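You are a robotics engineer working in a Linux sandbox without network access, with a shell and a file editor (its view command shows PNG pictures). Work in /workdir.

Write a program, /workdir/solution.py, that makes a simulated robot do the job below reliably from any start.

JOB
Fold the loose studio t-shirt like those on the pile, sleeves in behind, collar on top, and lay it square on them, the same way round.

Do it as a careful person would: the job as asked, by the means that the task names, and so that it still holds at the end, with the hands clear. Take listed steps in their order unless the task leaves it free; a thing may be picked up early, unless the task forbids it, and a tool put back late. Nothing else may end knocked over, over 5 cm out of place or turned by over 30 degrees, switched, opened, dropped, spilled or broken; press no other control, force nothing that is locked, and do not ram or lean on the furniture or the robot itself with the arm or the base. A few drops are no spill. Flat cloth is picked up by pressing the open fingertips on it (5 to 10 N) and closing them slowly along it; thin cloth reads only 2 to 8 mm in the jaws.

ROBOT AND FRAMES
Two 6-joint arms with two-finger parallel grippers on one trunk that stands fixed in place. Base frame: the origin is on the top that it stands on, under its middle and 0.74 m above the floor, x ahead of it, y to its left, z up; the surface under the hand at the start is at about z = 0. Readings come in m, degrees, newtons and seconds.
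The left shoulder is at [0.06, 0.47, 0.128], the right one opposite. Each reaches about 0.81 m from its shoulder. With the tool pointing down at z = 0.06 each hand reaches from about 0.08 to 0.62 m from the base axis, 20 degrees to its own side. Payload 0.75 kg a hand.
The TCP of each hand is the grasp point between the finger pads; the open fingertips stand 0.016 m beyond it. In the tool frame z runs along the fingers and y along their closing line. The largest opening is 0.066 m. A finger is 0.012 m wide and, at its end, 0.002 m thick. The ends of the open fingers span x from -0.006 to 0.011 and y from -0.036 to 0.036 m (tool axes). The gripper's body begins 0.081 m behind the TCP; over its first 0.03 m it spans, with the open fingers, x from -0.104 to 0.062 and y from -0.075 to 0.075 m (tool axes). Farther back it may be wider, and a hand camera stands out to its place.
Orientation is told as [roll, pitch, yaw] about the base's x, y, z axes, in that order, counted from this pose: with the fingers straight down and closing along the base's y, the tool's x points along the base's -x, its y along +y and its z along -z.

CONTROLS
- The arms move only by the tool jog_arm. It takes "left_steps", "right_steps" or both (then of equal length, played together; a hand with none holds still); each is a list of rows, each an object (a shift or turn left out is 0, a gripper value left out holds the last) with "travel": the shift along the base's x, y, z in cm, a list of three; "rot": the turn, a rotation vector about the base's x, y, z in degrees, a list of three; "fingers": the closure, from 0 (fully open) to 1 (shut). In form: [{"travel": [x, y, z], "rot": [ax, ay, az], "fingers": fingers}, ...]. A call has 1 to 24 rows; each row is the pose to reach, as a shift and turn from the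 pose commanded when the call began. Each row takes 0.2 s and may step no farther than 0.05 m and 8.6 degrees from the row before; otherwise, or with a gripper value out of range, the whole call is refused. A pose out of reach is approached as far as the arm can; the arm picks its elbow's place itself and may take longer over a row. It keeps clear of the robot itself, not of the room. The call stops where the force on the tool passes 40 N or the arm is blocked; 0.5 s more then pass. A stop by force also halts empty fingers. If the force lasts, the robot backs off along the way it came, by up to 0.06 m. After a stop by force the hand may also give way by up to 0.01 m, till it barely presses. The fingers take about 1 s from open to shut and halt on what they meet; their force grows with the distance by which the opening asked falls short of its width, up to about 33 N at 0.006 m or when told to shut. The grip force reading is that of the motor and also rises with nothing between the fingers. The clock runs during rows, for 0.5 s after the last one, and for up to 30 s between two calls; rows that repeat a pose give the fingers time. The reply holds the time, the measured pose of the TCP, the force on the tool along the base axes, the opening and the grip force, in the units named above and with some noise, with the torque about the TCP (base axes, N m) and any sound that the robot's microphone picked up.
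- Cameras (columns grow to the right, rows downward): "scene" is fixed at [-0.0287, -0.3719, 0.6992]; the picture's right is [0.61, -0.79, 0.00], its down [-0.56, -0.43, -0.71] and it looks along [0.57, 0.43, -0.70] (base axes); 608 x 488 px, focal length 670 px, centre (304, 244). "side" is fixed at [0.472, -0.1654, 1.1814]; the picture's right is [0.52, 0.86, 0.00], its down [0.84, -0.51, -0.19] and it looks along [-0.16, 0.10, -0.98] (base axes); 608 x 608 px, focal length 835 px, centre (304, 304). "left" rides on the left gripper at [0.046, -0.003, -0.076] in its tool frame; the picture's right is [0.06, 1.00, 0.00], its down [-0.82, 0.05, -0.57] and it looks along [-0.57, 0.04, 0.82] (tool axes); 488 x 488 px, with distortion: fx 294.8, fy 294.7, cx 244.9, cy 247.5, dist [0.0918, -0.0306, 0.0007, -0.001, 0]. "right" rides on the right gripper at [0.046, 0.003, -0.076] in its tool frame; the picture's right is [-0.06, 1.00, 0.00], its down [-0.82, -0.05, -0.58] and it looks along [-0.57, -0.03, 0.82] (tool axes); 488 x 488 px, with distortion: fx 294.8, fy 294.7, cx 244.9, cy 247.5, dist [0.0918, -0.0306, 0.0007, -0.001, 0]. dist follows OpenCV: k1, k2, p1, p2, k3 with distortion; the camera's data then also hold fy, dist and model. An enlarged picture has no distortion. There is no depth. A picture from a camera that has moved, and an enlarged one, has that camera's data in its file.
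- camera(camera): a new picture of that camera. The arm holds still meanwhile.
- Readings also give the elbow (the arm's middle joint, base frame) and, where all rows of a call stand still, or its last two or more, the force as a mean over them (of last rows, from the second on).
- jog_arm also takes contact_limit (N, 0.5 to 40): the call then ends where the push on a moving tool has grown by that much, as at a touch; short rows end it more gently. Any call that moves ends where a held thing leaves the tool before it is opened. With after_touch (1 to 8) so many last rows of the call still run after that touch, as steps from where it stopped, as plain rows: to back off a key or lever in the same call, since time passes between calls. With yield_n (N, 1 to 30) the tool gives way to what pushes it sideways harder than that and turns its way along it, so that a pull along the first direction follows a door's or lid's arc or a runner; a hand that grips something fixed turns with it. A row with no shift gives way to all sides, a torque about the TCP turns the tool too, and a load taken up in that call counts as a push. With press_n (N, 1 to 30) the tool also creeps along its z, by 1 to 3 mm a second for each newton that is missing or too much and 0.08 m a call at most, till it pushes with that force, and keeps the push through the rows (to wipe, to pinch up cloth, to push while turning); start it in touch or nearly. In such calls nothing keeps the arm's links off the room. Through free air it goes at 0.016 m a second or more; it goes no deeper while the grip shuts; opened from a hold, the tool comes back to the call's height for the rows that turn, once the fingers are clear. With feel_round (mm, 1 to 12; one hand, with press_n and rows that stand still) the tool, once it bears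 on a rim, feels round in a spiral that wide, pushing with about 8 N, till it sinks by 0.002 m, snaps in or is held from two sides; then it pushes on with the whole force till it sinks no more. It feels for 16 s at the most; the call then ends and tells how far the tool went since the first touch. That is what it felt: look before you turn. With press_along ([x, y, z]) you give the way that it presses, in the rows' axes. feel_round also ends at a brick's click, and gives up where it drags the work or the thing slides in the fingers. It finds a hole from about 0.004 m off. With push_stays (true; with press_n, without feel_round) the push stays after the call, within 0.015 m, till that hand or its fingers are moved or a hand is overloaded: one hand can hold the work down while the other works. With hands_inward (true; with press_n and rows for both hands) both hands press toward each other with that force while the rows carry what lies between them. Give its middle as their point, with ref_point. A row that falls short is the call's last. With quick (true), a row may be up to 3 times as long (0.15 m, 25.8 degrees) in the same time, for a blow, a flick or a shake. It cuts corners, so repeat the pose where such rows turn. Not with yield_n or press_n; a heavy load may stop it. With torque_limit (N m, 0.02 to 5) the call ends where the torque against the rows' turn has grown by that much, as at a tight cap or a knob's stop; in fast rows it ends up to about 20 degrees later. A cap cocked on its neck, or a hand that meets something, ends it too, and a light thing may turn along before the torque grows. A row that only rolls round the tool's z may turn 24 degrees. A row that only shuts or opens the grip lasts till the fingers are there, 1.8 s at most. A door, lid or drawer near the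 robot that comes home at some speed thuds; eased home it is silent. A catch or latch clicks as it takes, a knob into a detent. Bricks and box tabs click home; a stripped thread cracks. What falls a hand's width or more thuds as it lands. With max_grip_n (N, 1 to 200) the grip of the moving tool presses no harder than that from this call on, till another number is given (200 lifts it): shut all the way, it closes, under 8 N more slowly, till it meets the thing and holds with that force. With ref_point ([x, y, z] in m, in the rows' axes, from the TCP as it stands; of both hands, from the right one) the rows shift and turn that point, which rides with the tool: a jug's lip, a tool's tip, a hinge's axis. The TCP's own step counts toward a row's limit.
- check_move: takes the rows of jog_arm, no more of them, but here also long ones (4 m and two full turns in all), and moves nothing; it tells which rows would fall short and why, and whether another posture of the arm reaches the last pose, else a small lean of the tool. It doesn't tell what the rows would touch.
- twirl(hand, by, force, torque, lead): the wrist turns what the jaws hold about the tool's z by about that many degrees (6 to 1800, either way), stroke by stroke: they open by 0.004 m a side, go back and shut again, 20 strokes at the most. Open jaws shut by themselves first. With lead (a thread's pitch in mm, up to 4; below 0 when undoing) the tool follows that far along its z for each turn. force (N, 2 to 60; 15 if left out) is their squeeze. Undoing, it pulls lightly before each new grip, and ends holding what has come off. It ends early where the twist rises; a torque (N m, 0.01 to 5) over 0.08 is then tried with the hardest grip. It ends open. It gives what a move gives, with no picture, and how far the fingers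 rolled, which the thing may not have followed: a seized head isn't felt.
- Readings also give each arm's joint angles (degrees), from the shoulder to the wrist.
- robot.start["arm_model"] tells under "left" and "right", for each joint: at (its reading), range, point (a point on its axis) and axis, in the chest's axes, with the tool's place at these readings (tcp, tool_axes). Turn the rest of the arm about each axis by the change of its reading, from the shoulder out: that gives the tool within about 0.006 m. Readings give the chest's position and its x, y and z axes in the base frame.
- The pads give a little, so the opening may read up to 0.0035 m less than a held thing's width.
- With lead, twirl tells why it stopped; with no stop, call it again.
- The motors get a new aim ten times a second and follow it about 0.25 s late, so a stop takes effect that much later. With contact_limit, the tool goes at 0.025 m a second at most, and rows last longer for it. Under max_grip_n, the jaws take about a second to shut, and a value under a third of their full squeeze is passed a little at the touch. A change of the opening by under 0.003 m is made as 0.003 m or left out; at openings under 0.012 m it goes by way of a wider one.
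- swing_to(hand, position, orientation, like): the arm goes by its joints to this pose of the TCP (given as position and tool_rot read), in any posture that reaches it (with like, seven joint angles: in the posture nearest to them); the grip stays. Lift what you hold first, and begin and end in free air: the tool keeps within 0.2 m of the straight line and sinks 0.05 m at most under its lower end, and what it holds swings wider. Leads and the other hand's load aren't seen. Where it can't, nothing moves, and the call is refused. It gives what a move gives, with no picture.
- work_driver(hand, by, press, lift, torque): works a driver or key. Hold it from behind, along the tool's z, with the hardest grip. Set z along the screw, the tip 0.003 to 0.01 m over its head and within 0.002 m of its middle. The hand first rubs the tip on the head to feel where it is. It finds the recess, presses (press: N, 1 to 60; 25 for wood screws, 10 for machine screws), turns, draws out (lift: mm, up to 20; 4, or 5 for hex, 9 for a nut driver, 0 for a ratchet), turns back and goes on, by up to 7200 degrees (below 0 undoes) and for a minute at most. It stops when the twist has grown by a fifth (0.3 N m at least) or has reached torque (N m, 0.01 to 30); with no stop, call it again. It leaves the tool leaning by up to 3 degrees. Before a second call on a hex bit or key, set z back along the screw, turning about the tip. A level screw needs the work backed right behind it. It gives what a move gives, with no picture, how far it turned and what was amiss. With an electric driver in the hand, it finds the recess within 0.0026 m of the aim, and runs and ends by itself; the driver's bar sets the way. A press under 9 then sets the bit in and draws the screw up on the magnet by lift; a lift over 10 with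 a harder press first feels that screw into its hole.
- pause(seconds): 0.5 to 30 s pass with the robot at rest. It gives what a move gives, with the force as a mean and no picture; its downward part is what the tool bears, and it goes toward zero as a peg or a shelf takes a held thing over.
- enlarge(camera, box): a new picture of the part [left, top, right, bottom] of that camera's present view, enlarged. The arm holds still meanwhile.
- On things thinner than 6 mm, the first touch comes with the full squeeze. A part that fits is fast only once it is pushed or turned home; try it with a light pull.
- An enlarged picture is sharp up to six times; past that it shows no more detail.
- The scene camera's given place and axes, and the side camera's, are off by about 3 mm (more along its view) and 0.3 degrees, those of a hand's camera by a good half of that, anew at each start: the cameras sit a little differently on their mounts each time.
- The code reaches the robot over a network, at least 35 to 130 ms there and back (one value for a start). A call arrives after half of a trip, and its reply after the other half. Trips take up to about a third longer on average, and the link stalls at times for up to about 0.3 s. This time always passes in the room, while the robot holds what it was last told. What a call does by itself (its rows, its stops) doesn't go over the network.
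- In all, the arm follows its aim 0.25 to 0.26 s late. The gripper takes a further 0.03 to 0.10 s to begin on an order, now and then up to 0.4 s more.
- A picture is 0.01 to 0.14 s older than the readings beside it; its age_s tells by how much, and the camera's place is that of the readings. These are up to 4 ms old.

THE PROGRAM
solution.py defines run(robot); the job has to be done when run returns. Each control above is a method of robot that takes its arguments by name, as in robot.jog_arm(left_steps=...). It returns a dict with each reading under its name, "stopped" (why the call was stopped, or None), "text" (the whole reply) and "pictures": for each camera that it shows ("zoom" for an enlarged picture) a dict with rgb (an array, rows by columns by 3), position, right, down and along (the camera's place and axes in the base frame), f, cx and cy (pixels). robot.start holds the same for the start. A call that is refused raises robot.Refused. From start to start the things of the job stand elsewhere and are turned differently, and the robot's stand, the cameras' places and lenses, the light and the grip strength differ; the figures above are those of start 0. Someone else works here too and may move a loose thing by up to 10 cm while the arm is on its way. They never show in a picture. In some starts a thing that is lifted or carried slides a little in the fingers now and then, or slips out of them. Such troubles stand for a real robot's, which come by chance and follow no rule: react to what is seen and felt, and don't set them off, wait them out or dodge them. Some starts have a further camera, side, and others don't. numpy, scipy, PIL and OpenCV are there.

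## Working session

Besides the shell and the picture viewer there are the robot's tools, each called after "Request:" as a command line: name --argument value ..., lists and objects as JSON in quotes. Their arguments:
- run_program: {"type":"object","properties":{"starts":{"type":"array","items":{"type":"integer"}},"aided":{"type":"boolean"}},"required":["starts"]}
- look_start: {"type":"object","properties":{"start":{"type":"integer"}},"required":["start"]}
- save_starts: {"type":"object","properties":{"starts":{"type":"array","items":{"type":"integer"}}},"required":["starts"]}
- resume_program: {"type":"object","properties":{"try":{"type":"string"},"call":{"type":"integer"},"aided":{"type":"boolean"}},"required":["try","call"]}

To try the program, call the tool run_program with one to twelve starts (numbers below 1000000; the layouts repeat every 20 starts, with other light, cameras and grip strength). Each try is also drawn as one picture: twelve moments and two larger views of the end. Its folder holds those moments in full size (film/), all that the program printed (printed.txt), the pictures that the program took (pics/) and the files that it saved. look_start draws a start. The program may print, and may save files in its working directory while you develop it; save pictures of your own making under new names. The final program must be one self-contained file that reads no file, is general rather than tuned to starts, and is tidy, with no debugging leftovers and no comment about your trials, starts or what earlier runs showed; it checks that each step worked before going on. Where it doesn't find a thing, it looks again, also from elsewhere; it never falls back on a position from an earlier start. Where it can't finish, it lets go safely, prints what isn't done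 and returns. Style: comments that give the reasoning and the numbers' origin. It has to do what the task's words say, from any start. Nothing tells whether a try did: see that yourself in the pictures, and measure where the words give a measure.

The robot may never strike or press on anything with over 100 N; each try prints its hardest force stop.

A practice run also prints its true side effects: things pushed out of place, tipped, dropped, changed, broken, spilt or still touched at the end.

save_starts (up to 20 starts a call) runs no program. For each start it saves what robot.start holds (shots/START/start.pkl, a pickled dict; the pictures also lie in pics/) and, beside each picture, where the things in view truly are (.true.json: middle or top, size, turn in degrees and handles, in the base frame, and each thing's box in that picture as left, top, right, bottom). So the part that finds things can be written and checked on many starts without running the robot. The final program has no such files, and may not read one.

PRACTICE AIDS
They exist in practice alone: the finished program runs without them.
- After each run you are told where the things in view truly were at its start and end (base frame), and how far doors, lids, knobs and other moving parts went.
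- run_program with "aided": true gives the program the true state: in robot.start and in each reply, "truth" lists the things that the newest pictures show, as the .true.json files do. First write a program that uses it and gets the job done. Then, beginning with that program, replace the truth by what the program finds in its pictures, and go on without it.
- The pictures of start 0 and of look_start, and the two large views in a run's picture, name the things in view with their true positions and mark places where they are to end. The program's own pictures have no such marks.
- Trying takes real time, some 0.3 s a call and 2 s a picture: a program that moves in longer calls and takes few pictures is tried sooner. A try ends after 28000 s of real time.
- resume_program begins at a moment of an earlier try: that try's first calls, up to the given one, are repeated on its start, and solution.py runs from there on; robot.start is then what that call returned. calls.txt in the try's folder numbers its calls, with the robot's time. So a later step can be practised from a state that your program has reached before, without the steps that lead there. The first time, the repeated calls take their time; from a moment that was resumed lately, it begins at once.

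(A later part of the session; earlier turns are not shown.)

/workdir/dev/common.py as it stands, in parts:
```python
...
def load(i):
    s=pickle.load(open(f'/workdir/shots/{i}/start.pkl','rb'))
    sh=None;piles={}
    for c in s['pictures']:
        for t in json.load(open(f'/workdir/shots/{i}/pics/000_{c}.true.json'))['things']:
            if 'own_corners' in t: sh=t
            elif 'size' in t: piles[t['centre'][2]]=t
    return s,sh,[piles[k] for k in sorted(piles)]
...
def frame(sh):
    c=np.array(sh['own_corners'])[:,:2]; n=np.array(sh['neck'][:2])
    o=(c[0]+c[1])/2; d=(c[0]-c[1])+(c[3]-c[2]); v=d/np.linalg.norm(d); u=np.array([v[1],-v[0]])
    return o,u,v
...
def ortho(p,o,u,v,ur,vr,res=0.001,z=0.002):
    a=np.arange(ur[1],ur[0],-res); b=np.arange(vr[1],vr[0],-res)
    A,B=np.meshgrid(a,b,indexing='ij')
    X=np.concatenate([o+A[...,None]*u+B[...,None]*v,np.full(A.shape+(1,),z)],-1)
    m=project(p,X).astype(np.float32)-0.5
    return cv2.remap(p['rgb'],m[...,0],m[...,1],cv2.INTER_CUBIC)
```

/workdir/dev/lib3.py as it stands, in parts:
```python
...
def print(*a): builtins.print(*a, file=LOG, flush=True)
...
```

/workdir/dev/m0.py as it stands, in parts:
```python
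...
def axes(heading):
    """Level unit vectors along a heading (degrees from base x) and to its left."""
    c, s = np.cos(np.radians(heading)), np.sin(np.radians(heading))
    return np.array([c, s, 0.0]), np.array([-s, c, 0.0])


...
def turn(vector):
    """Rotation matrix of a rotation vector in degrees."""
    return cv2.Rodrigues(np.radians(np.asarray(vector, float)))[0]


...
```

View /workdir/view/m.png

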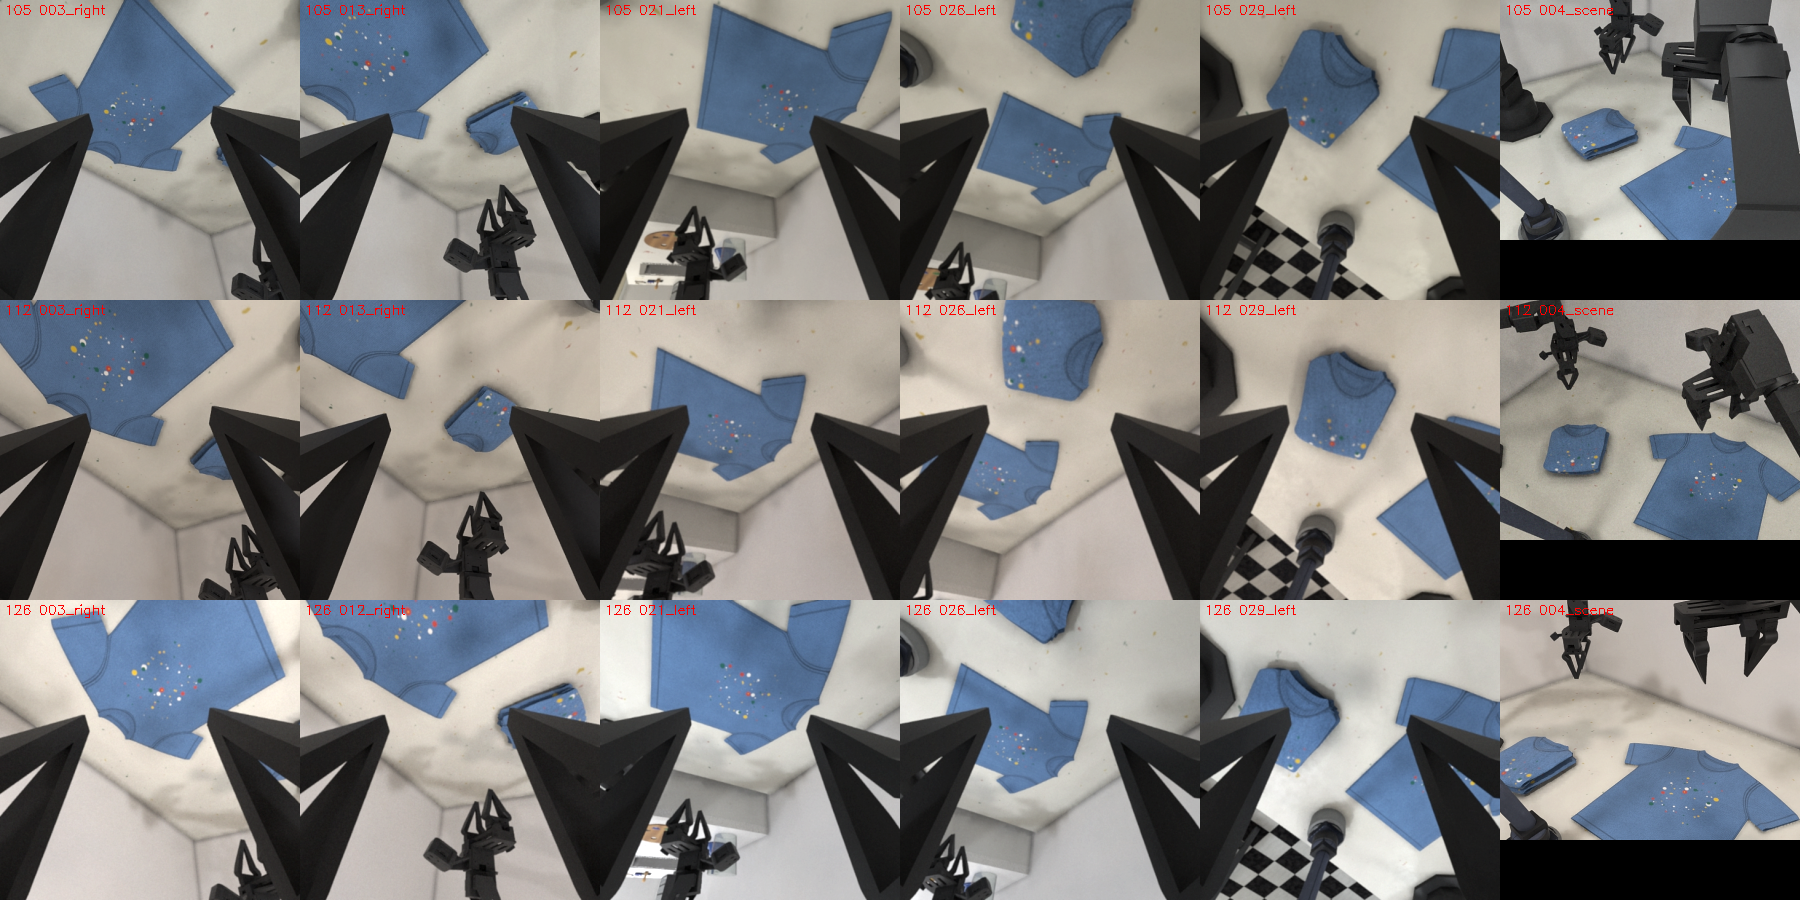

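```bash
cd /workdir; head -4 runs/015_start107/log.txt; head -3 runs/015_start107/calls.txt; head -2 runs/015_start109/log.txt; cat > dev/p0.py <<'EOF'

# ---------------------------------------------------------------- pictures


class View:
    """One picture: what is cloth in it, and where its pixels lie in the base frame."""

    def __init__(self, picture):
        self.rgb = picture['rgb']
        self.place = np.array(picture['position'], float)
        self.axes = np.array([picture[k] for k in ('right', 'down', 'along')], float).T
        self.lens = np.array([[picture['f'], 0, picture['cx'] - 0.5],
                              [0, picture.get('fy', picture['f']), picture['cy'] - 0.5], [0, 0, 1]])
        self.dist = np.array(picture.get('dist', np.zeros(5)), float)
        smooth = cv2.GaussianBlur(self.rgb.astype(np.float32), (0, 0), 1.0)
        # White balance on the brightest third of the picture, which is the top and the walls.
        light = smooth.sum(2)
        white = np.median(smooth[light > np.percentile(light, 67)], axis=0)
        self.colour = smooth / white
        red, _, blue = np.moveaxis(self.colour, 2, 0)
        # Relative to that white the cloth has red 0.4 and blue 0.85; the robot stays under 0.4 in all.
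        self.cloth = (blue - red > 0.16) & (blue > 1.35 * red)
        self.dark = (self.colour.max(2) < 0.42) & (blue - red < 0.1)

    def rays(self, pixels):
        """Directions of pixels, in the camera's axes."""
        flat = cv2.undistortPoints(np.asarray(pixels, np.float64).reshape(-1, 1, 2), self.lens, self.dist)[:, 0]
        return np.c_[flat, np.ones(len(flat))]

    def ground(self, rays, z, error=np.zeros(6)):
        """Where rays meet the level z, the camera being turned (degrees) and shifted (m) by error."""
        rays = rays @ (turn(error[:3]) @ self.axes).T
        place = self.place + error[3:]
        return place + rays * ((z - place[2]) / np.minimum(rays[:, 2], -0.05))[:, None]

    def edges(self):
        """For each patch of cloth, the rays of its outline where that borders on the bare top."""
        hidden = cv2.dilate(np.pad(self.dark, 1, constant_values=True).astype(np.uint8), np.ones((9, 9)))[1:-1, 1:-1]
        contours = cv2.findContours(self.cloth.astype(np.uint8), cv2.RETR_EXTERNAL, cv2.CHAIN_APPROX_NONE)[0]
        free = [c[hidden[c[:, 0, 1], c[:, 0, 0]] == 0, 0] for c in contours if cv2.contourArea(c) > 150]
        return [self.rays(p[::2]) for p in free if len(p) > 20]


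class Outline:
    """A symmetric outline, given by its left half as (along, across) in m."""

    def __init__(self, half):
        self.corners = np.vstack([half, (np.array(half) * [1, -1])[::-1]])
        mask = np.zeros((1200, 1200), np.uint8)
        cv2.fillPoly(mask, [np.round((self.corners[:, ::-1] * 1000 + 600) * 16).astype(np.int32)], 1, shift=4)
        self.field = np.where(mask, 1 - ndimage.distance_transform_edt(mask), ndimage.distance_transform_edt(1 - mask)) / 1000

    def distance(self, points, pose):
        """Of points from the outline laid at pose (x, y, heading); above 0 outside."""
        local = (points[:, :2] - pose[:2]) @ np.array(axes(pose[2]))[:, :2].T
        return ndimage.map_coordinates(self.field, local.T * 1000 + 600, order=1, mode='nearest')
EOF
cat > dev/a1.py <<'EOF'
from common import *
exec(open('/workdir/dev/m0.py').read()); exec(open('/workdir/dev/p0.py').read())
# mean outline of the flat shirt from side cameras
acc=0;n=0
for i in range(20):
    s,sh,pl=load(i); V=View(s['pictures']['side']); o,u,v=frame(sh)
    p=dict(s['pictures']['side']); p={k:(np.array(x) if isinstance(x,list) else x) for k,x in p.items()}
    p['rgb']=np.dstack([V.cloth*255,(~V.dark)*255,V.cloth*0]).astype(np.uint8)
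    im=ortho(p,o,u,v,(-0.05,0.45),(-0.28,0.28)).astype(float)/255
    w=cv2.erode((im[...,1]>0.9).astype(np.uint8),np.ones((9,9)))
    acc=acc+im[...,0]*w; n=n+w
m=acc/np.maximum(n,1); m=(m+m[:,::-1])/2
c=max(cv2.findContours((m>0.5).astype(np.uint8),cv2.RETR_EXTERNAL,cv2.CHAIN_APPROX_NONE)[0],key=len)
c=cv2.approxPolyDP(c,1.3,True)[:,0]
print([(round(0.45-y/1000,3),round(0.2795-x/1000,4)) for x,y in c if x<=285])
ims=[]
for s in (100,107,110,114):
    st,out=pickle.load(open(f'/workdir/runs/015_start{s}/views.pkl','rb'))
    row=[]
    for p in [st['pictures']['scene'],st['pictures']['side'],out[0]['pic'],out[11]['pic'],out[10]['pic']]:
        V=View(p); im=V.rgb[:,:,::-1].copy(); im[V.dark]=(0,60,0); im[V.cloth]=(255,0,0); row.append(cv2.resize(im,(300,300)))
    ims.append(np.hstack(row))
cv2.imwrite('/workdir/view/m.png',np.vstack(ims))
EOF
cd dev; python3 a1.py
```

```text
NOTE 2.6 stopped in row 6 (left hand): the arm was blocked; the commanded pose is now the measured one []
t=2.6 left [314. 244. 212.] err=[-5.  4. -8.] w=0.0661
view right [ 0.2458 -0.1981  0.3488] (0, 10) 26.0
t=4.6 right [ 247. -199.  344.] err=[ 1. -0. -4.] w=0.0661
1 2.6 s jog_arm
2 4.6 s jog_arm
3 4.6 s camera
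t=1.8 left [319. 240. 219.] err=[-1. -0. -1.] w=0.0659
view right [ 0.2458 -0.1981  0.3488] (0, 10) 26.0
[(np.float64(0.299), np.float64(0.2375)), (np.float64(0.286), np.float64(0.2315)), (np.float64(0.219), np.float64(0.1885)), (np.float64(0.219), np.float64(0.1825)), (np.float64(0.232), np.float64(0.1545)), (np.float64(0.228), np.float64(0.1505)), (np.float64(0.005), np.float64(0.1495)), (np.float64(0.002), np.float64(0.1475)), (np.float64(0.385), np.float64(0.0145)), (np.float64(0.391), np.float64(0.0395)), (np.float64(0.397), np.float64(0.0465)), (np.float64(0.398), np.float64(0.0505)), (np.float64(0.387), np.float64(0.0635)), (np.float64(0.354), np.float64(0.1445)), (np.float64(0.313), np.float64(0.2215))]
```

View /workdir/view/m.png

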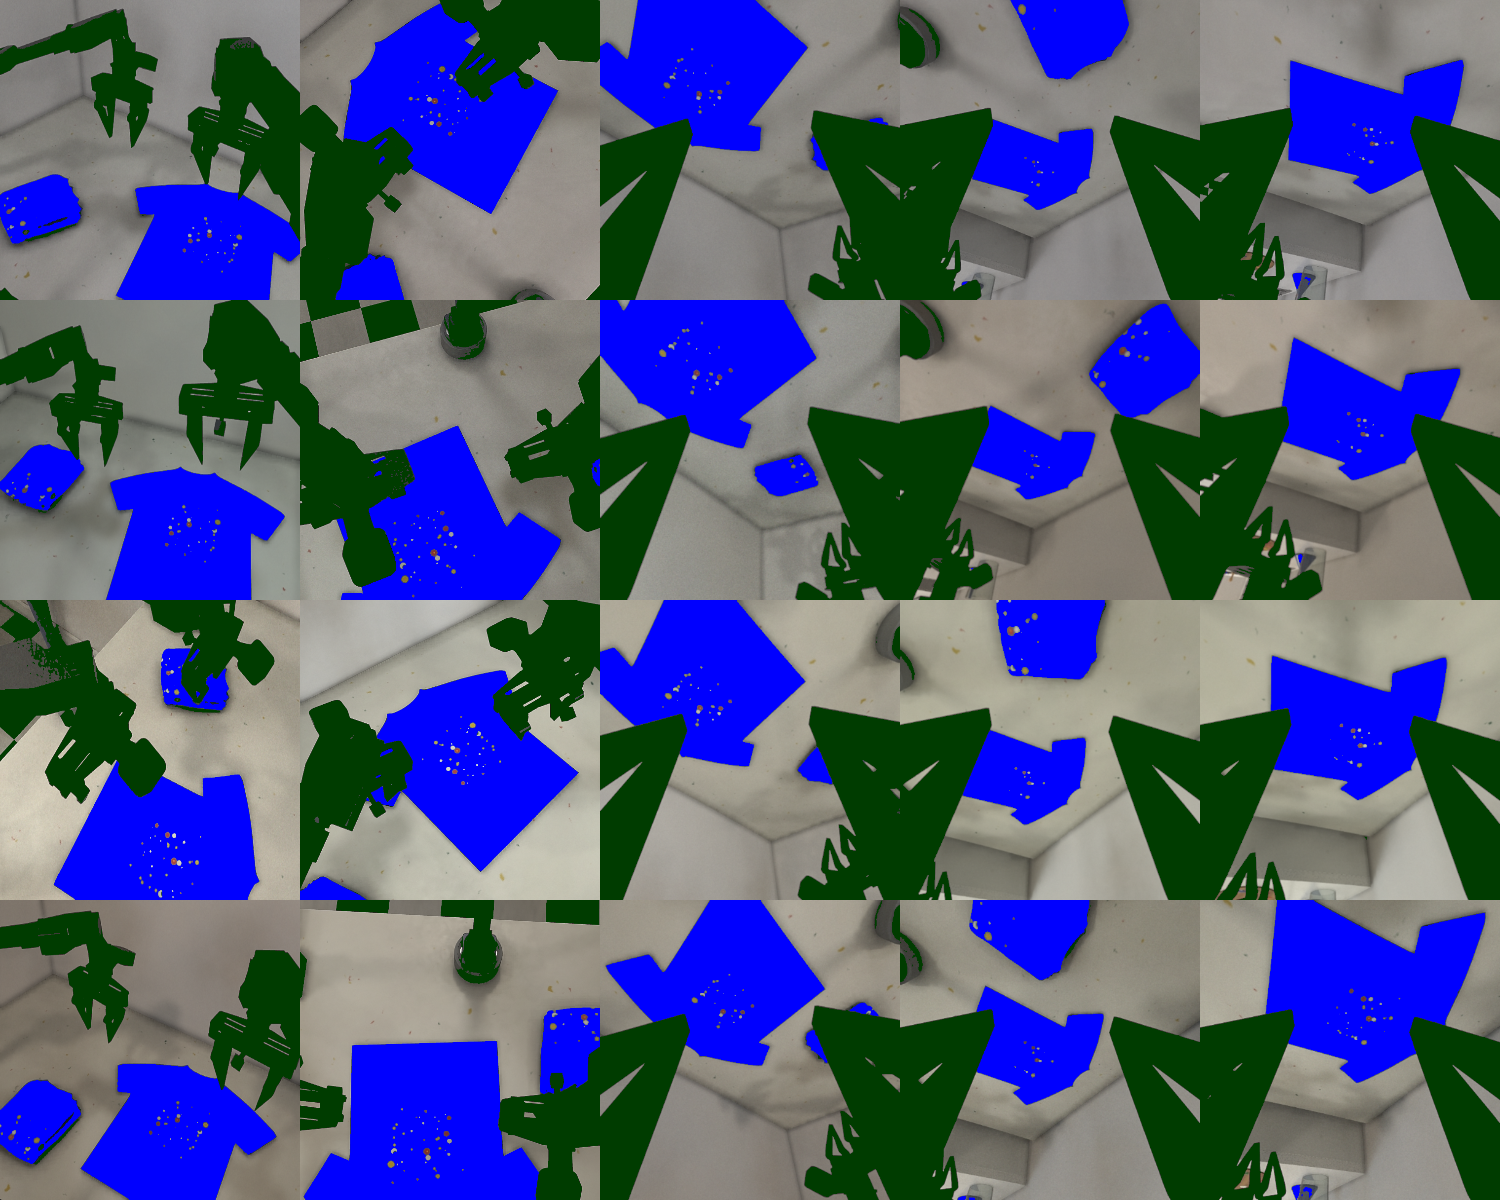

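```bash
cd /workdir; ls dev runs | head -120; cat dev/m0.py
```

```text
dev:
a1.py
cmp.py
common.py
dbg.py
e1.py
e10.py
e11.py
e12.py
e13.py
e14.py
e2.py
e3.py
e4.py
e5.py
e6.py
e7.py
e8.py
e9.py
fake.py
fit.py
fit2.py
grid.py
jp.py
lib0.py
lib1.py
lib2.py
lib3.py
lib4.py
lib5.py
m0.py
mk.sh
mont.py
p0.py
t1.py
top.py
tops.py
x0.py

runs:
002_start4
003_start4
004_start2
004_start9
005_start2
006_start2
007_start1
007_start11
007_start13
007_start15
007_start16
007_start17
007_start19
007_start8
008_start1
008_start11
008_start12
008_start13
008_start15
008_start16
008_start17
008_start19
008_start2
008_start4
008_start6
008_start8
009_start1
009_start11
009_start12
009_start13
009_start15
009_start16
009_start17
009_start19
009_start2
009_start4
009_start6
009_start8
010_start1
010_start13
010_start15
010_start17
010_start19
010_start2
010_start4
010_start8
011_start1
011_start11
011_start12
011_start13
011_start15
011_start16
011_start17
011_start19
011_start2
011_start4
011_start6
011_start8
012_start1
012_start11
012_start12
012_start13
012_start15
012_start16
012_start17
012_start19
012_start2
012_start4
012_start6
012_start8
013_start1
013_start11
013_start12
013_start13
013_start15
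013_start16
013_start17
013_start19
013_start2
013_start4
import numpy as np
import cv2
from scipy import ndimage, optimize
from scipy.spatial.transform import Rotation

HANDS = ('left', 'right')
SIDE = {'left': 1, 'right': -1}
UP = np.array([0.0, 0.0, 1.0])

# ---------------------------------------------------------------- geometry


def unit(a):
    return a / np.linalg.norm(a)


def axes(heading):
    """Level unit vectors along a heading (degrees from base x) and to its left."""
    c, s = np.cos(np.radians(heading)), np.sin(np.radians(heading))
    return np.array([c, s, 0.0]), np.array([-s, c, 0.0])


def heading_of(a):
    return np.degrees(np.arctan2(a[1], a[0]))


def turn(vector):
    """Rotation matrix of a rotation vector in degrees."""
    return cv2.Rodrigues(np.radians(np.asarray(vector, float)))[0]


def turn_between(a, b):
    """Rotation vector (degrees, base axes) that takes orientation a to b."""
    return Rotation.from_matrix(b @ a.T).as_rotvec(degrees=True)


FINGERS_DOWN = np.diag([-1.0, 1.0, -1.0])


def tool(heading, lean=0.0):
    """Tool that closes across the heading, its fingers leaning along it."""
    return turn(-lean * axes(heading)[1]) @ turn(heading * UP) @ FINGERS_DOWN


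# -------------------------------------------------------------------- arms

TIP = 0.016        # fingertips beyond the TCP
OPEN = 0.066       # widest opening


class Arm:
    """Kinematics of one arm, and where its soft joints come to rest."""

    # Measured on this type of arm: a joint trails its command by so many degrees in the direction of
    # travel (friction), and sags by so many degrees for each metre of the levers named in trail().
    FRICTION = np.array([0.14, 1.07, 0.32, 0.2, 0.1, 0.0])
    SAG = (-5.2, 6.6, -1.2, 4.3)

    def __init__(self, model, chest):
        self.joints = [j for j, a in enumerate(model['axis']) if np.any(a)]
        self.zero = np.array(model['at'])[self.joints]
        self.axis = [unit(np.array(model['axis'][j])) for j in self.joints]
        self.point = np.array(model['point'])[self.joints] + chest
        self.tcp = np.array(model['tcp']) + chest
        self.axes = np.array(model['tool_axes']).T
        self.shoulder, elbow, wrist = self.point[[1, 2, 4]]
        self.upper, self.fore, self.hand = (
            np.linalg.norm(d) for d in (elbow - self.shoulder, wrist - elbow, self.tcp - wrist))

    def chain(self, q):
        """TCP, tool axes and the joints' points and axes at joint angles q."""
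        rot, shift, points, dirs = np.eye(3), np.zeros(3), [], []
        for axis, point, angle in zip(self.axis, self.point, q - self.zero):
            points.append(rot @ point + shift)
            dirs.append(rot @ axis)
            step = turn(axis * angle)
            shift, rot = rot @ (point - step @ point) + shift, rot @ step
        return rot @ self.tcp + shift, rot @ self.axes, np.array(points), np.array(dirs)

    def follow(self, q, tcp, rot):
        """Joint angles for a pose near that of q (damped Newton steps)."""
        for _ in range(3):
            p, r, points, dirs = self.chain(q)
            jac = np.hstack([np.cross(dirs, p - points), dirs]).T
            miss = np.r_[tcp - p, np.radians(turn_between(r, rot))]
            q = q + np.degrees(np.linalg.solve(jac.T @ jac + 1e-4 * np.eye(6), jac.T @ miss))
        return q

    def trail(self, q, drift):
        """Command minus resting place of the TCP; drift is each joint's last direction (-1 to 1)."""
        p, _, points, dirs = self.chain(q)

        def lever(joint, load):
            return np.cross(load - points[joint], UP) @ dirs[joint]
        angles = self.FRICTION * drift
        angles[1] += self.SAG[0] * lever(1, points[2]) + self.SAG[1] * lever(1, points[4])
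        angles[2] += self.SAG[2] * lever(2, points[4])
        angles[4] += self.SAG[3] * lever(4, p)
        return np.radians(angles) @ np.cross(dirs, p - points)

    def slack(self, tip, rot):
        """How far (about m) a fingertip pose lies inside the comfortable reach; below 0 it is outside."""
        wrist = tip - (TIP + self.hand) * rot[:, 2] - self.shoulder
        dist, out = np.linalg.norm(wrist), np.hypot(*wrist[:2])
        spare = self.upper + self.fore - 0.026 - dist      # keep the elbow off its stretched pose
        if spare < -0.02 or dist < 0.1:
            return min(spare, dist - 0.2)
        rise = np.arctan2(wrist[2], out) + np.arccos(
            (self.upper ** 2 + dist ** 2 - self.fore ** 2) / (2 * self.upper * dist))
        elbow = self.upper * np.r_[np.cos(rise) * wrist[:2] / out, np.sin(rise)]
        bend = np.degrees(np.arccos(np.clip(unit(wrist - elbow) @ rot[:, 2], -1, 1)))
        # The wrist bends to 126 degrees and the upper arm sinks to about 10 above level. It must not
        # lean back past upright either: a wall may stand right behind the shoulder.
        return min(spare, (115 - bend) * 0.003, (np.degrees(rise) - 13) * 0.005, (92 - np.degrees(rise)) * 0.004)

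    def eased(self, tip, rot):
        """rot, leaned from or toward the shoulder as little as the reach needs."""
        across = axes(heading_of(tip - self.shoulder))[1]
        tries = [turn(-lean * across) @ rot for lean in sorted(range(-30, 71, 2), key=abs)]
        slacks = [self.slack(tip, r) for r in tries]
        return next((r for r, s in zip(tries, slacks) if s >= 0), tries[int(np.argmax(slacks))])


class Hands:
    """Moves the fingertips through given poses, making up for the joints' softness."""

    def __init__(self, robot):
        self.robot, self.reading = robot, robot.start
        chest = np.array(robot.start['chest position'])
        self.arm = {h: Arm(robot.start['arm_model'][h], chest) for h in HANDS}
        self.sent = {h: (self.tcp(h), self.rot(h)) for h in HANDS}      # the commanded pose
        self.drift = {h: np.zeros(6) for h in HANDS}
        self.offset = {}                                                # what trail() leaves unexplained
        for h in HANDS:
            self.learn(h)

    def tcp(self, hand):
        return np.array(self.reading[hand + '_position'], float)

    def rot(self, hand):
        return Rotation.from_euler('xyz', self.reading[hand + '_tool_rot'], degrees=True).as_matrix() @ FINGERS_DOWN

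    def tip(self, hand):
        return self.tcp(hand) + TIP * self.rot(hand)[:, 2]

    def width(self, hand):
        return self.reading[hand + '_grip_width']

    def angles(self, hand):
        return np.array(self.reading[hand + '_joint angles'], float)[self.arm[hand].joints]

    def learn(self, hand):
        trail = self.arm[hand].trail(self.angles(hand), self.drift[hand])
        self.offset[hand] = self.sent[hand][0] - self.tcp(hand) - trail

    def send(self, rows, **options):
        """rows: {hand: [(tcp, rot, opening or None), ...]}. True if they all ran."""
        for first in range(0, len(next(iter(rows.values()))), 24):
            steps = {}
            for h, path in rows.items():
                p0, r0 = self.sent[h]
                steps[h + '_steps'] = [
                    {'travel': ((p - p0) * 100).tolist(), 'rot': turn_between(r0, r).tolist(),
                     **({} if gap is None else {'fingers': float(np.clip(1 - gap / OPEN, 0, 1))})}
                    for p, r, gap in path[first:first + 24]]
            self.reading = self.robot.jog_arm(**steps, **options)
            log_call(self, rows, options)
            if self.reading['stopped'] or 'out of reach' in self.reading['text']:
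                for h in rows:
                    self.sent[h] = (self.tcp(h), self.rot(h))
                    self.offset[h] = np.zeros(3)
                return False
            for h, path in rows.items():
                self.sent[h] = path[first:first + 24][-1][:2]
        return True

    def move(self, *ways, step=0.03, gap=None, free=True):
        """Go through ways, each {hand: (fingertip, rot)}, in rows of about step (m).

        free says that the hands end in free air, so that their miss can be learned from.
        """
        hands = list(ways[0])
        now = {h: (self.tcp(h), self.sent[h][1]) for h in hands}
        q = {h: self.arm[h].follow(self.angles(h), *now[h]) for h in hands}
        last = {h: self.sent[h] for h in hands}
        rows = {h: [] for h in hands}
        for way in ways:
            goal = {}
            for h, (tip, rot) in way.items():
                rot = self.arm[h].eased(tip, rot)
                goal[h] = (tip - TIP * rot[:, 2], rot)
            for poses in between(now, goal, step):
                aim = {}
                for h, (p, r) in poses.items():
                    before, q[h] = q[h], self.arm[h].follow(q[h], p, r)
                    self.drift[h] = np.clip(self.drift[h] + (q[h] - before) / 0.3, -1, 1)
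                    aim[h] = (p + self.arm[h].trail(q[h], self.drift[h]) + self.offset[h], r)
                for row in between(last, aim, 0.049):
                    for h in hands:
                        rows[h].append((*row[h], gap))
                last = aim
            now = goal
        done = self.send(rows)
        log_move(self, goal)
        if done and free:
            for h in hands:
                self.learn(h)
        return done

    def fingers(self, hands, *gaps, **options):
        return self.send({h: [(*self.sent[h], gap) for gap in gaps] for h in hands}, **options)

    def pinch(self, grips, gap, force=7):
        """Press the open fingertips on the cloth at grips and close them along it. Gives the widths held."""
        self.move(*[{h: (p + z * UP, r) for h, (p, r) in grips.items()} for z in (0.075, 0.04)], step=0.04, gap=gap)
        self.move({h: (p + 0.012 * UP, r) for h, (p, r) in grips.items()}, free=False)
        press = dict(press_n=force, press_along=[0, 0, -1])
        self.fingers(grips, *[gap] * 5, **press)
        self.fingers(grips, *np.arange(gap - 0.012, 0.012, -0.012), 0, **press)
        self.fingers(grips, 0)
        for h in grips:
            self.learn(h)
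        return {h: self.width(h) for h in grips}


def between(start, goal, step):
    """Even steps from start to goal ({hand: (position, rot)}), none over step (m) or 8.3 degrees."""
    spins = {h: turn_between(start[h][1], goal[h][1]) for h in goal}
    count = max(max(np.linalg.norm(goal[h][0] - start[h][0]) / step, np.linalg.norm(spins[h]) / 8.3) for h in goal)
    count = max(1, int(np.ceil(count)))
    for k in np.arange(1, count + 1) / count:
        yield {h: (start[h][0] + k * (goal[h][0] - start[h][0]), turn(k * spins[h]) @ start[h][1]) for h in goal}
```

```bash
cd /workdir; cat dev/dbg.py; echo ------; cat dev/x0.py; echo ------; cat dev/e13.py; echo ------; cat dev/e14.py
```

```text
import pickle
np.set_printoptions(precision=4, suppress=True, linewidth=200)
LOG = open('log.txt', 'w')
def log(*a): print(*a, file=LOG, flush=True)
def say(*a): print(*a); log(*a)
def log_call(b, rows, options):
    n = [l for l in b.reading['text'].split('\n') if not l.startswith(('left_', 'right_', 'chest', 'clock', 'left joints', 'right joints'))]
    n = [l for l in n if not l.startswith(('stops so far', 'hardest press', 'stopped in'))]
    if b.reading['stopped'] or (n and not options): say('NOTE %.1f' % b.reading['clock'], str(b.reading['stopped'])[:110], str(n)[:150])
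def log_move(b, goal):
    log('t=%.1f' % b.reading['clock'], *[f"{h} {np.round(b.tip(h) * 1000)} err={np.round((b.tcp(h) - goal[h][0]) * 1000)} w={b.width(h)}" for h in goal])
def shirt_truth(rep): return [t for t in rep['truth'] if 'own_corners' in t][0]
def pile_truth(rep): return sorted([t for t in rep['truth'] if 'size' in t], key=lambda t: t['centre'][2])
CENTRES = [[0.431, -0.164], [0.427, -0.1], [0.302, -0.11], [0.431, -0.099], [0.379, -0.144], [0.42, -0.084], [0.32, -0.099], [0.412, -0.194], [0.369, -0.095], [0.426, -0.149], [0.42, -0.146], [0.427, -0.15], [0.37, -0.194], [0.398, -0.153], [0.392, -0.082], [0.349, -0.095], [0.35, -0.132], [0.423, -0.089], [0.457, -0.147], [0.433, -0.141]]
def layout(T): return int(np.argmin(np.linalg.norm(np.array(CENTRES) - T['centre'][:2], axis=1)))
def xy(q): return np.array([q[0], q[1], 0.])
def view_pose(b, h, c, dist):
    arm = b.arm[h]; best = None
    for d in range(-90, 91, 15):
        head = heading_of(c - arm.shoulder) + d
        for lean in range(-25, 41, 5):
            R = tool(head, lean); ray = turn(-16 * axes(head)[1]) @ R[:, 2]
            tip = c - dist * ray - R @ [0.046, 0, -0.076 - TIP]
            cost = abs(lean + 16) + 0.1 * abs(d) + 1e4 * max(0, 0.005 - arm.slack(tip, R)) + 1e4 * max(0, 0.17 - np.hypot(*tip[:2]))
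            if best is None or cost < best[0]: best = (cost, tip, R, d, lean)
    log('view', h, best[1], best[3:], best[0])
    return best[1:3]
def overhead(b, h, c, dist=0.4):
    b.move({h: view_pose(b, h, c, dist)}, step=0.045, gap=OPEN)
    return b.robot.camera(camera=h)
def rep(r, C, th, tag):
    T = shirt_truth(r); u, v = axes(th)
    f = lambda q: '(%d %d)' % tuple(np.round(1000 * np.array([(np.array(q) - C) @ u, (np.array(q) - C) @ v])))
    log(tag, 'top', T['top_z'], 'mid', T['centre'][2], 'box', *map(f, T['corners']), 'own', *map(f, T['own_corners']), 'neck', f(T['neck']))
    return T
------

def grip_pose(b, hand, tip, heading, lean=0):
    """Reachable tool that closes level, as near to (heading, lean) as possible."""
    def cost(c):
        rot = tool(heading + c[0], c[1])
        slack = min(b.arm[hand].slack(tip + z * UP, rot) for z in (0, 0.03))
        return 2 * abs(c[0]) + abs(c[1] - lean) + 1e4 * max(0, -slack)
    c = min(((d, l) for d in range(-60, 61, 5) for l in range(-44, 45, 4)), key=cost)
    log('grip_pose', hand, tip, c, cost(c))
    return tip, tool(heading + c[0], c[1])
def shirt_frame(T):
    c = np.array(T['own_corners']); c[:, 2] = 0
    o = (c[0] + c[1]) / 2; v = unit(c[0] - c[1] + c[3] - c[2])
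    return o, np.degrees(np.arctan2(-v[0], v[1]))
PARK = {'left': (np.array([0.32, 0.24, 0.22]), tool(-45)), 'right': (np.array([0.3, -0.33, 0.22]), tool(40))}
SH_PATH = [(0.05, 0.295), (-0.03, 0.215), (-0.075, 0.17), (-0.10, 0.145), (-0.07, 0.141), (-0.035, 0.119), (-0.005, 0.10), (0.025, 0.07), (0.05, 0.04), (0.07, 0.014)]
HEM_PATH = [(0.05, 0.295), (-0.03, 0.215), (-0.085, 0.16), (-0.12, 0.125), (-0.09, 0.12), (-0.05, 0.095), (-0.02, 0.07), (0.015, 0.048), (0.045, 0.032), (0.07, 0.014)]
def sides(b, o, yaw, C, th, vline=0.084, gap=0.036, hem=HEM_PATH, sh=SH_PATH, roll=25):
    u, v = axes(yaw); UA = {'left': 0.016, 'right': 0.358}
    G = {h: grip_pose(b, h, o + UA[h] * u + vline * v + 0.002 * UP, yaw) for h in HANDS}
    w = b.pinch(G, gap); log('g1', w)
    def at(C, th, pl, pr, roll=0):
        u, v = axes(th); out = {}
        for h, (lat, z) in zip(HANDS, (pl, pr)):
            R = turn((th - yaw) * UP) @ G[h][1]
            if h == 'left': R = turn(-roll * u) @ R
            out[h] = (C + (UA[h] - 0.195 - 0.003 * SIDE[h]) * u + lat * v + (z + 0.002) * UP, R)
        return out
    C0 = o + 0.195 * u
    b.move(*[at(C0 + (C - C0) * k, yaw + (th - yaw) * k, *[(vline + (hem[0][0] + 0.048 - vline) * k, z)] * 2, roll * k) for k, z in [(0, 0.045), (0.3, 0.14), (0.6, 0.22), (0.85, 0.29), (1, 0.335)]], step=0.04)
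    W = [at(C, th, p, q, roll) for p, q in zip(hem, sh)]
    b.move(*W[:4]); b.move(*W[4:-1]); b.move(W[-1], free=False)
    b.fingers(HANDS, 0.03)
    l = hem[-1][0]; r = sh[-1][0]
    b.move(at(C, th, (l + 0.018, 0.045), (r + 0.01, 0.045), roll), at(C, th, (l + 0.03, 0.11), (r + 0.015, 0.11), roll))
    return w
def cross(h, th, flip): return tool(th + 90 * SIDE[h], -flip) if flip else tool(th - 90 * SIDE[h], 42)
def half(b, M, th, reach, D, th2, gap=0.06, force=8, zend=0.05, roll=0, sweep=0, drag=0, flip=0):
    u, v = axes(th)
    G = {h: (M + SIDE[h] * reach * v + 0.006 * UP, cross(h, th, flip)) for h in HANDS}
    b.move({h: (M + SIDE[h] * 0.17 * v + 0.16 * UP, G[h][1]) for h in HANDS}, step=0.045, gap=gap)
    w = b.pinch(G, gap, force); log('g2', w)
    def at(D, t, lon, z, r=0):
        u, v = axes(t)
        return {h: (D + lon * u + SIDE[h] * (reach + 0.003) * v + z * UP, turn(-r * v) @ turn((t - th) * UP) @ G[h][1]) for h in HANDS}
    b.move(at(M, th, 0, 0.05))
    b.move(at((M + D) / 2, (th + th2) / 2, 0.07, 0.14), at(D, th2, 0.17 + drag, 0.223))
    b.move(*[at(D, th2, *x) for x in [(0.08 + drag, 0.19), (0.005 + drag, 0.14, roll / 2), (-0.04 + drag, 0.085, roll), (-0.06, zend, roll)]], step=0.049, free=False)
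    u, v = axes(th2)
    b.fingers(HANDS, 0.03)
    if sweep:
        b.move(at(D, th2, -0.06 - sweep, zend + 0.005, roll), free=False)
    b.move(*[{h: (b.tip(h) - d * b.sent[h][1][:, 2] + z * UP + SIDE[h] * e * v, b.sent[h][1]) for h in HANDS} for d, z, e in [(0.025, 0.02, 0), (0.04, 0.07, 0.08)]], step=0.04)
    return w
def pat(b, c, th, L, z=0.012):
    u, v = axes(th)
    def at(r, z, lon): return {h: (c + lon * u + SIDE[h] * r * v + z * UP, tool(th - 90 * SIDE[h], 42)) for h in HANDS}
    lon = -L / 2 + 0.04
    b.move(at(0.06, 0.12, lon), at(0.06, 0.07, lon), step=0.045, gap=0.04)
    b.move(at(0.06, z, lon), at(0.06, z, lon), at(0.06, 0.06, lon), at(0.025, 0.06, lon), at(0.025, z, lon), at(0.025, z, lon), at(0.025, 0.07, lon), at(0.07, 0.12, lon), step=0.025)
def box_frame(T, th):
    """centre, heading, length, width of the truth box, heading nearest th"""
    c = np.array(T['corners']); c[:, 2] = 0; a = heading_of(c[1] - c[0]); a = th + (a - th + 45) % 90 - 45
    u, v = axes(a)
    return c.mean(0), a, np.ptp(c @ u), np.ptp(c @ v)

def pat1(b, h, c, th, z0, spots, z=0.012):
    u, v = axes(th); R = grip_pose(b, h, c + z0 * UP, th)[1]
    W = []
    for lon, lat in spots:
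        p = c + lon * u + lat * v + z0 * UP
        W += [{h: (p + dz * UP, R)} for dz in (0.06, z, z, 0.06)]
    b.move(W[0], step=0.045, gap=0.05); b.move(*W[1:], step=0.025)
------
def run(robot):
    b = Hands(robot)
    T = shirt_truth(robot.start); k = layout(T)
    V = {'g': dict(zend=0.045, roll=40, sweep=0.03, flip=18), 'h': dict(zend=0.045, roll=25, sweep=0.04, flip=18, drag=0.02), 'd': dict(zend=0.045, sweep=0.055, flip=18)}
    var, tz = {1: ('g', 0.11), 19: ('h', 0.11), 13: ('d', 0.11), 11: ('g', 0.11), 16: ('h', 0.11), 8: ('d', 0.11),
           15: ('g', 0.125), 17: ('h', 0.125), 2: ('d', 0.125), 4: ('g', 0.125), 6: ('h', 0.125), 12: ('g', 0.125)}[k]
    say(var + str(tz))
    o, yaw = shirt_frame(T)
    C = np.array([0.33, -0.075, 0]); th = 0
    shift = lambda P: [(l - 0.032 * np.clip((9 - i) / 5.5, 0, 1), z) for i, (l, z) in enumerate(P)]
    w1 = sides(b, o, yaw, C, th, vline=0.084, hem=shift(HEM_PATH), sh=shift(SH_PATH), roll=15)
    b.move({'left': PARK['left']}, step=0.045, gap=OPEN)
    r = overhead(b, 'right', C, 0.48); T = rep(r, C, th, 'strip')
    pt = (pile_truth(r) or pile_truth(robot.start))[-1]; P = xy(pt['centre']); pth = (pt['yaw'] + 90 + 90) % 180 - 90
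    c, th, L, W = box_frame(T, th); u, v = axes(th); N = xy(T['neck'])
    say('strip W %.3f L %.3f top %.3f' % (W, L, T['top_z']), *w1.values())
    b.move({'right': (np.array([0.3, -0.3, 0.2]), tool(0))}, step=0.045)
    M = c + ((N - c) @ u - 0.194) * u
    D = np.array([0.32, -0.05, 0]); th2 = np.clip(pth, -10, 20)
    w2 = half(b, M, th, min(W / 2, 0.088) - 0.021, D, th2, **V[var])
    b.move({'left': PARK['left'], 'right': PARK['right']}, step=0.045, gap=OPEN)
    T = rep(overhead(b, 'right', D), D, th2, 'packet')
    c, th, L, W = box_frame(T, th2); u, v = axes(th)
    say('packet W %.3f L %.3f top %.3f mid %.3f' % (W, L, T['top_z'], T['centre'][2]), *w2.values())
    h = 'left'; pu, pv = axes(pth)
    b.move({'right': (np.array([0.36, -0.25, 0.2]), tool(85, 45))}, step=0.045)
    G = (c + (W / 2 - 0.012) * v + 0.006 * UP, tool(th)); w = b.pinch({h: G}, 0.056)
    R = turn((pth - th) * UP) @ G[1]
    b.move({h: (G[0] + 0.06 * UP + 0.01 * v, G[1])}, {h: (P - 0.14 * pv + tz * UP, R)})
    robot.camera(camera='right')
    b.move({h: (P - 0.01 * pv + tz * UP, R)}, {h: (P + 0.05 * pv + 0.085 * UP, R)}, {h: (P + 0.07 * pv + 0.06 * UP, R)}, free=False)
    b.fingers([h], 0.04)
    b.move({h: (P + 0.1 * pv + 0.065 * UP, R)}, {h: (P + 0.1 * pv + 0.12 * UP, R)})
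    for tag in ('placed', 'patted'):
        r = overhead(b, 'left', P + 0.04 * UP, 0.36); T = rep(r, P, pth, tag)
        c, th, L, W = box_frame(T, pth); pt = pile_truth(r)[-1]; P1 = xy(pt['centre'])
        say(tag + ' W %.3f L %.3f top %.3f du %.3f dv %.3f dth %.0f pile moved %.3f' % (W, L, T['top_z'], (c - P1) @ pu, (c - P1) @ pv, th - pth, np.linalg.norm(P1 - P)), w[h])
        if tag == 'placed': pat1(b, h, c, th, 0.041, [(0.04, 0.04), (-0.01, 0.04), (-0.06, 0.04), (-0.06, -0.04), (-0.01, -0.04), (0.04, -0.04)])
------
import json
def run(robot):
    b = Hands(robot); out = []
    T = shirt_truth(robot.start); c = xy(T['centre'])
    def shot(h, cam=None):
        r = robot.camera(camera=cam or h)
        out.append(dict(cam=cam or h, q=b.angles(h), drift=b.drift[h].copy(), tcp=b.tcp(h), rot=b.rot(h), pic=r['pictures'][cam or h], truth=r['truth']))
    b.move({'left': PARK['left']}, step=0.045, gap=OPEN)
    C = np.array([0.33, -0.075, 0]); D = np.array([0.33, -0.05, 0])
    for h, views in (('right', [(C, 0.48), (D, 0.4), (C, 0.48), (c, 0.5), (np.array([0.3, 0.1, 0]), 0.5), (c, 0.3), (C, 0.48)]),
                     ('left', [(C, 0.48), (D, 0.4), (np.array([0.3, 0.12, 0]), 0.48), (np.array([0.3, 0.22, 0]), 0.42), (c, 0.3), (C, 0.48)])):
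        for k, (t, d) in enumerate(views):
            b.move({h: view_pose(b, h, t, d)}, step=0.045, gap=OPEN); shot(h)
            if k == 0: shot(h, 'scene')
        b.move({h: PARK[h]}, step=0.045)
    shot('left', 'scene')
    pickle.dump((robot.start, out), open('views.pkl', 'wb'))
    say('side' in robot.start['pictures'])
```

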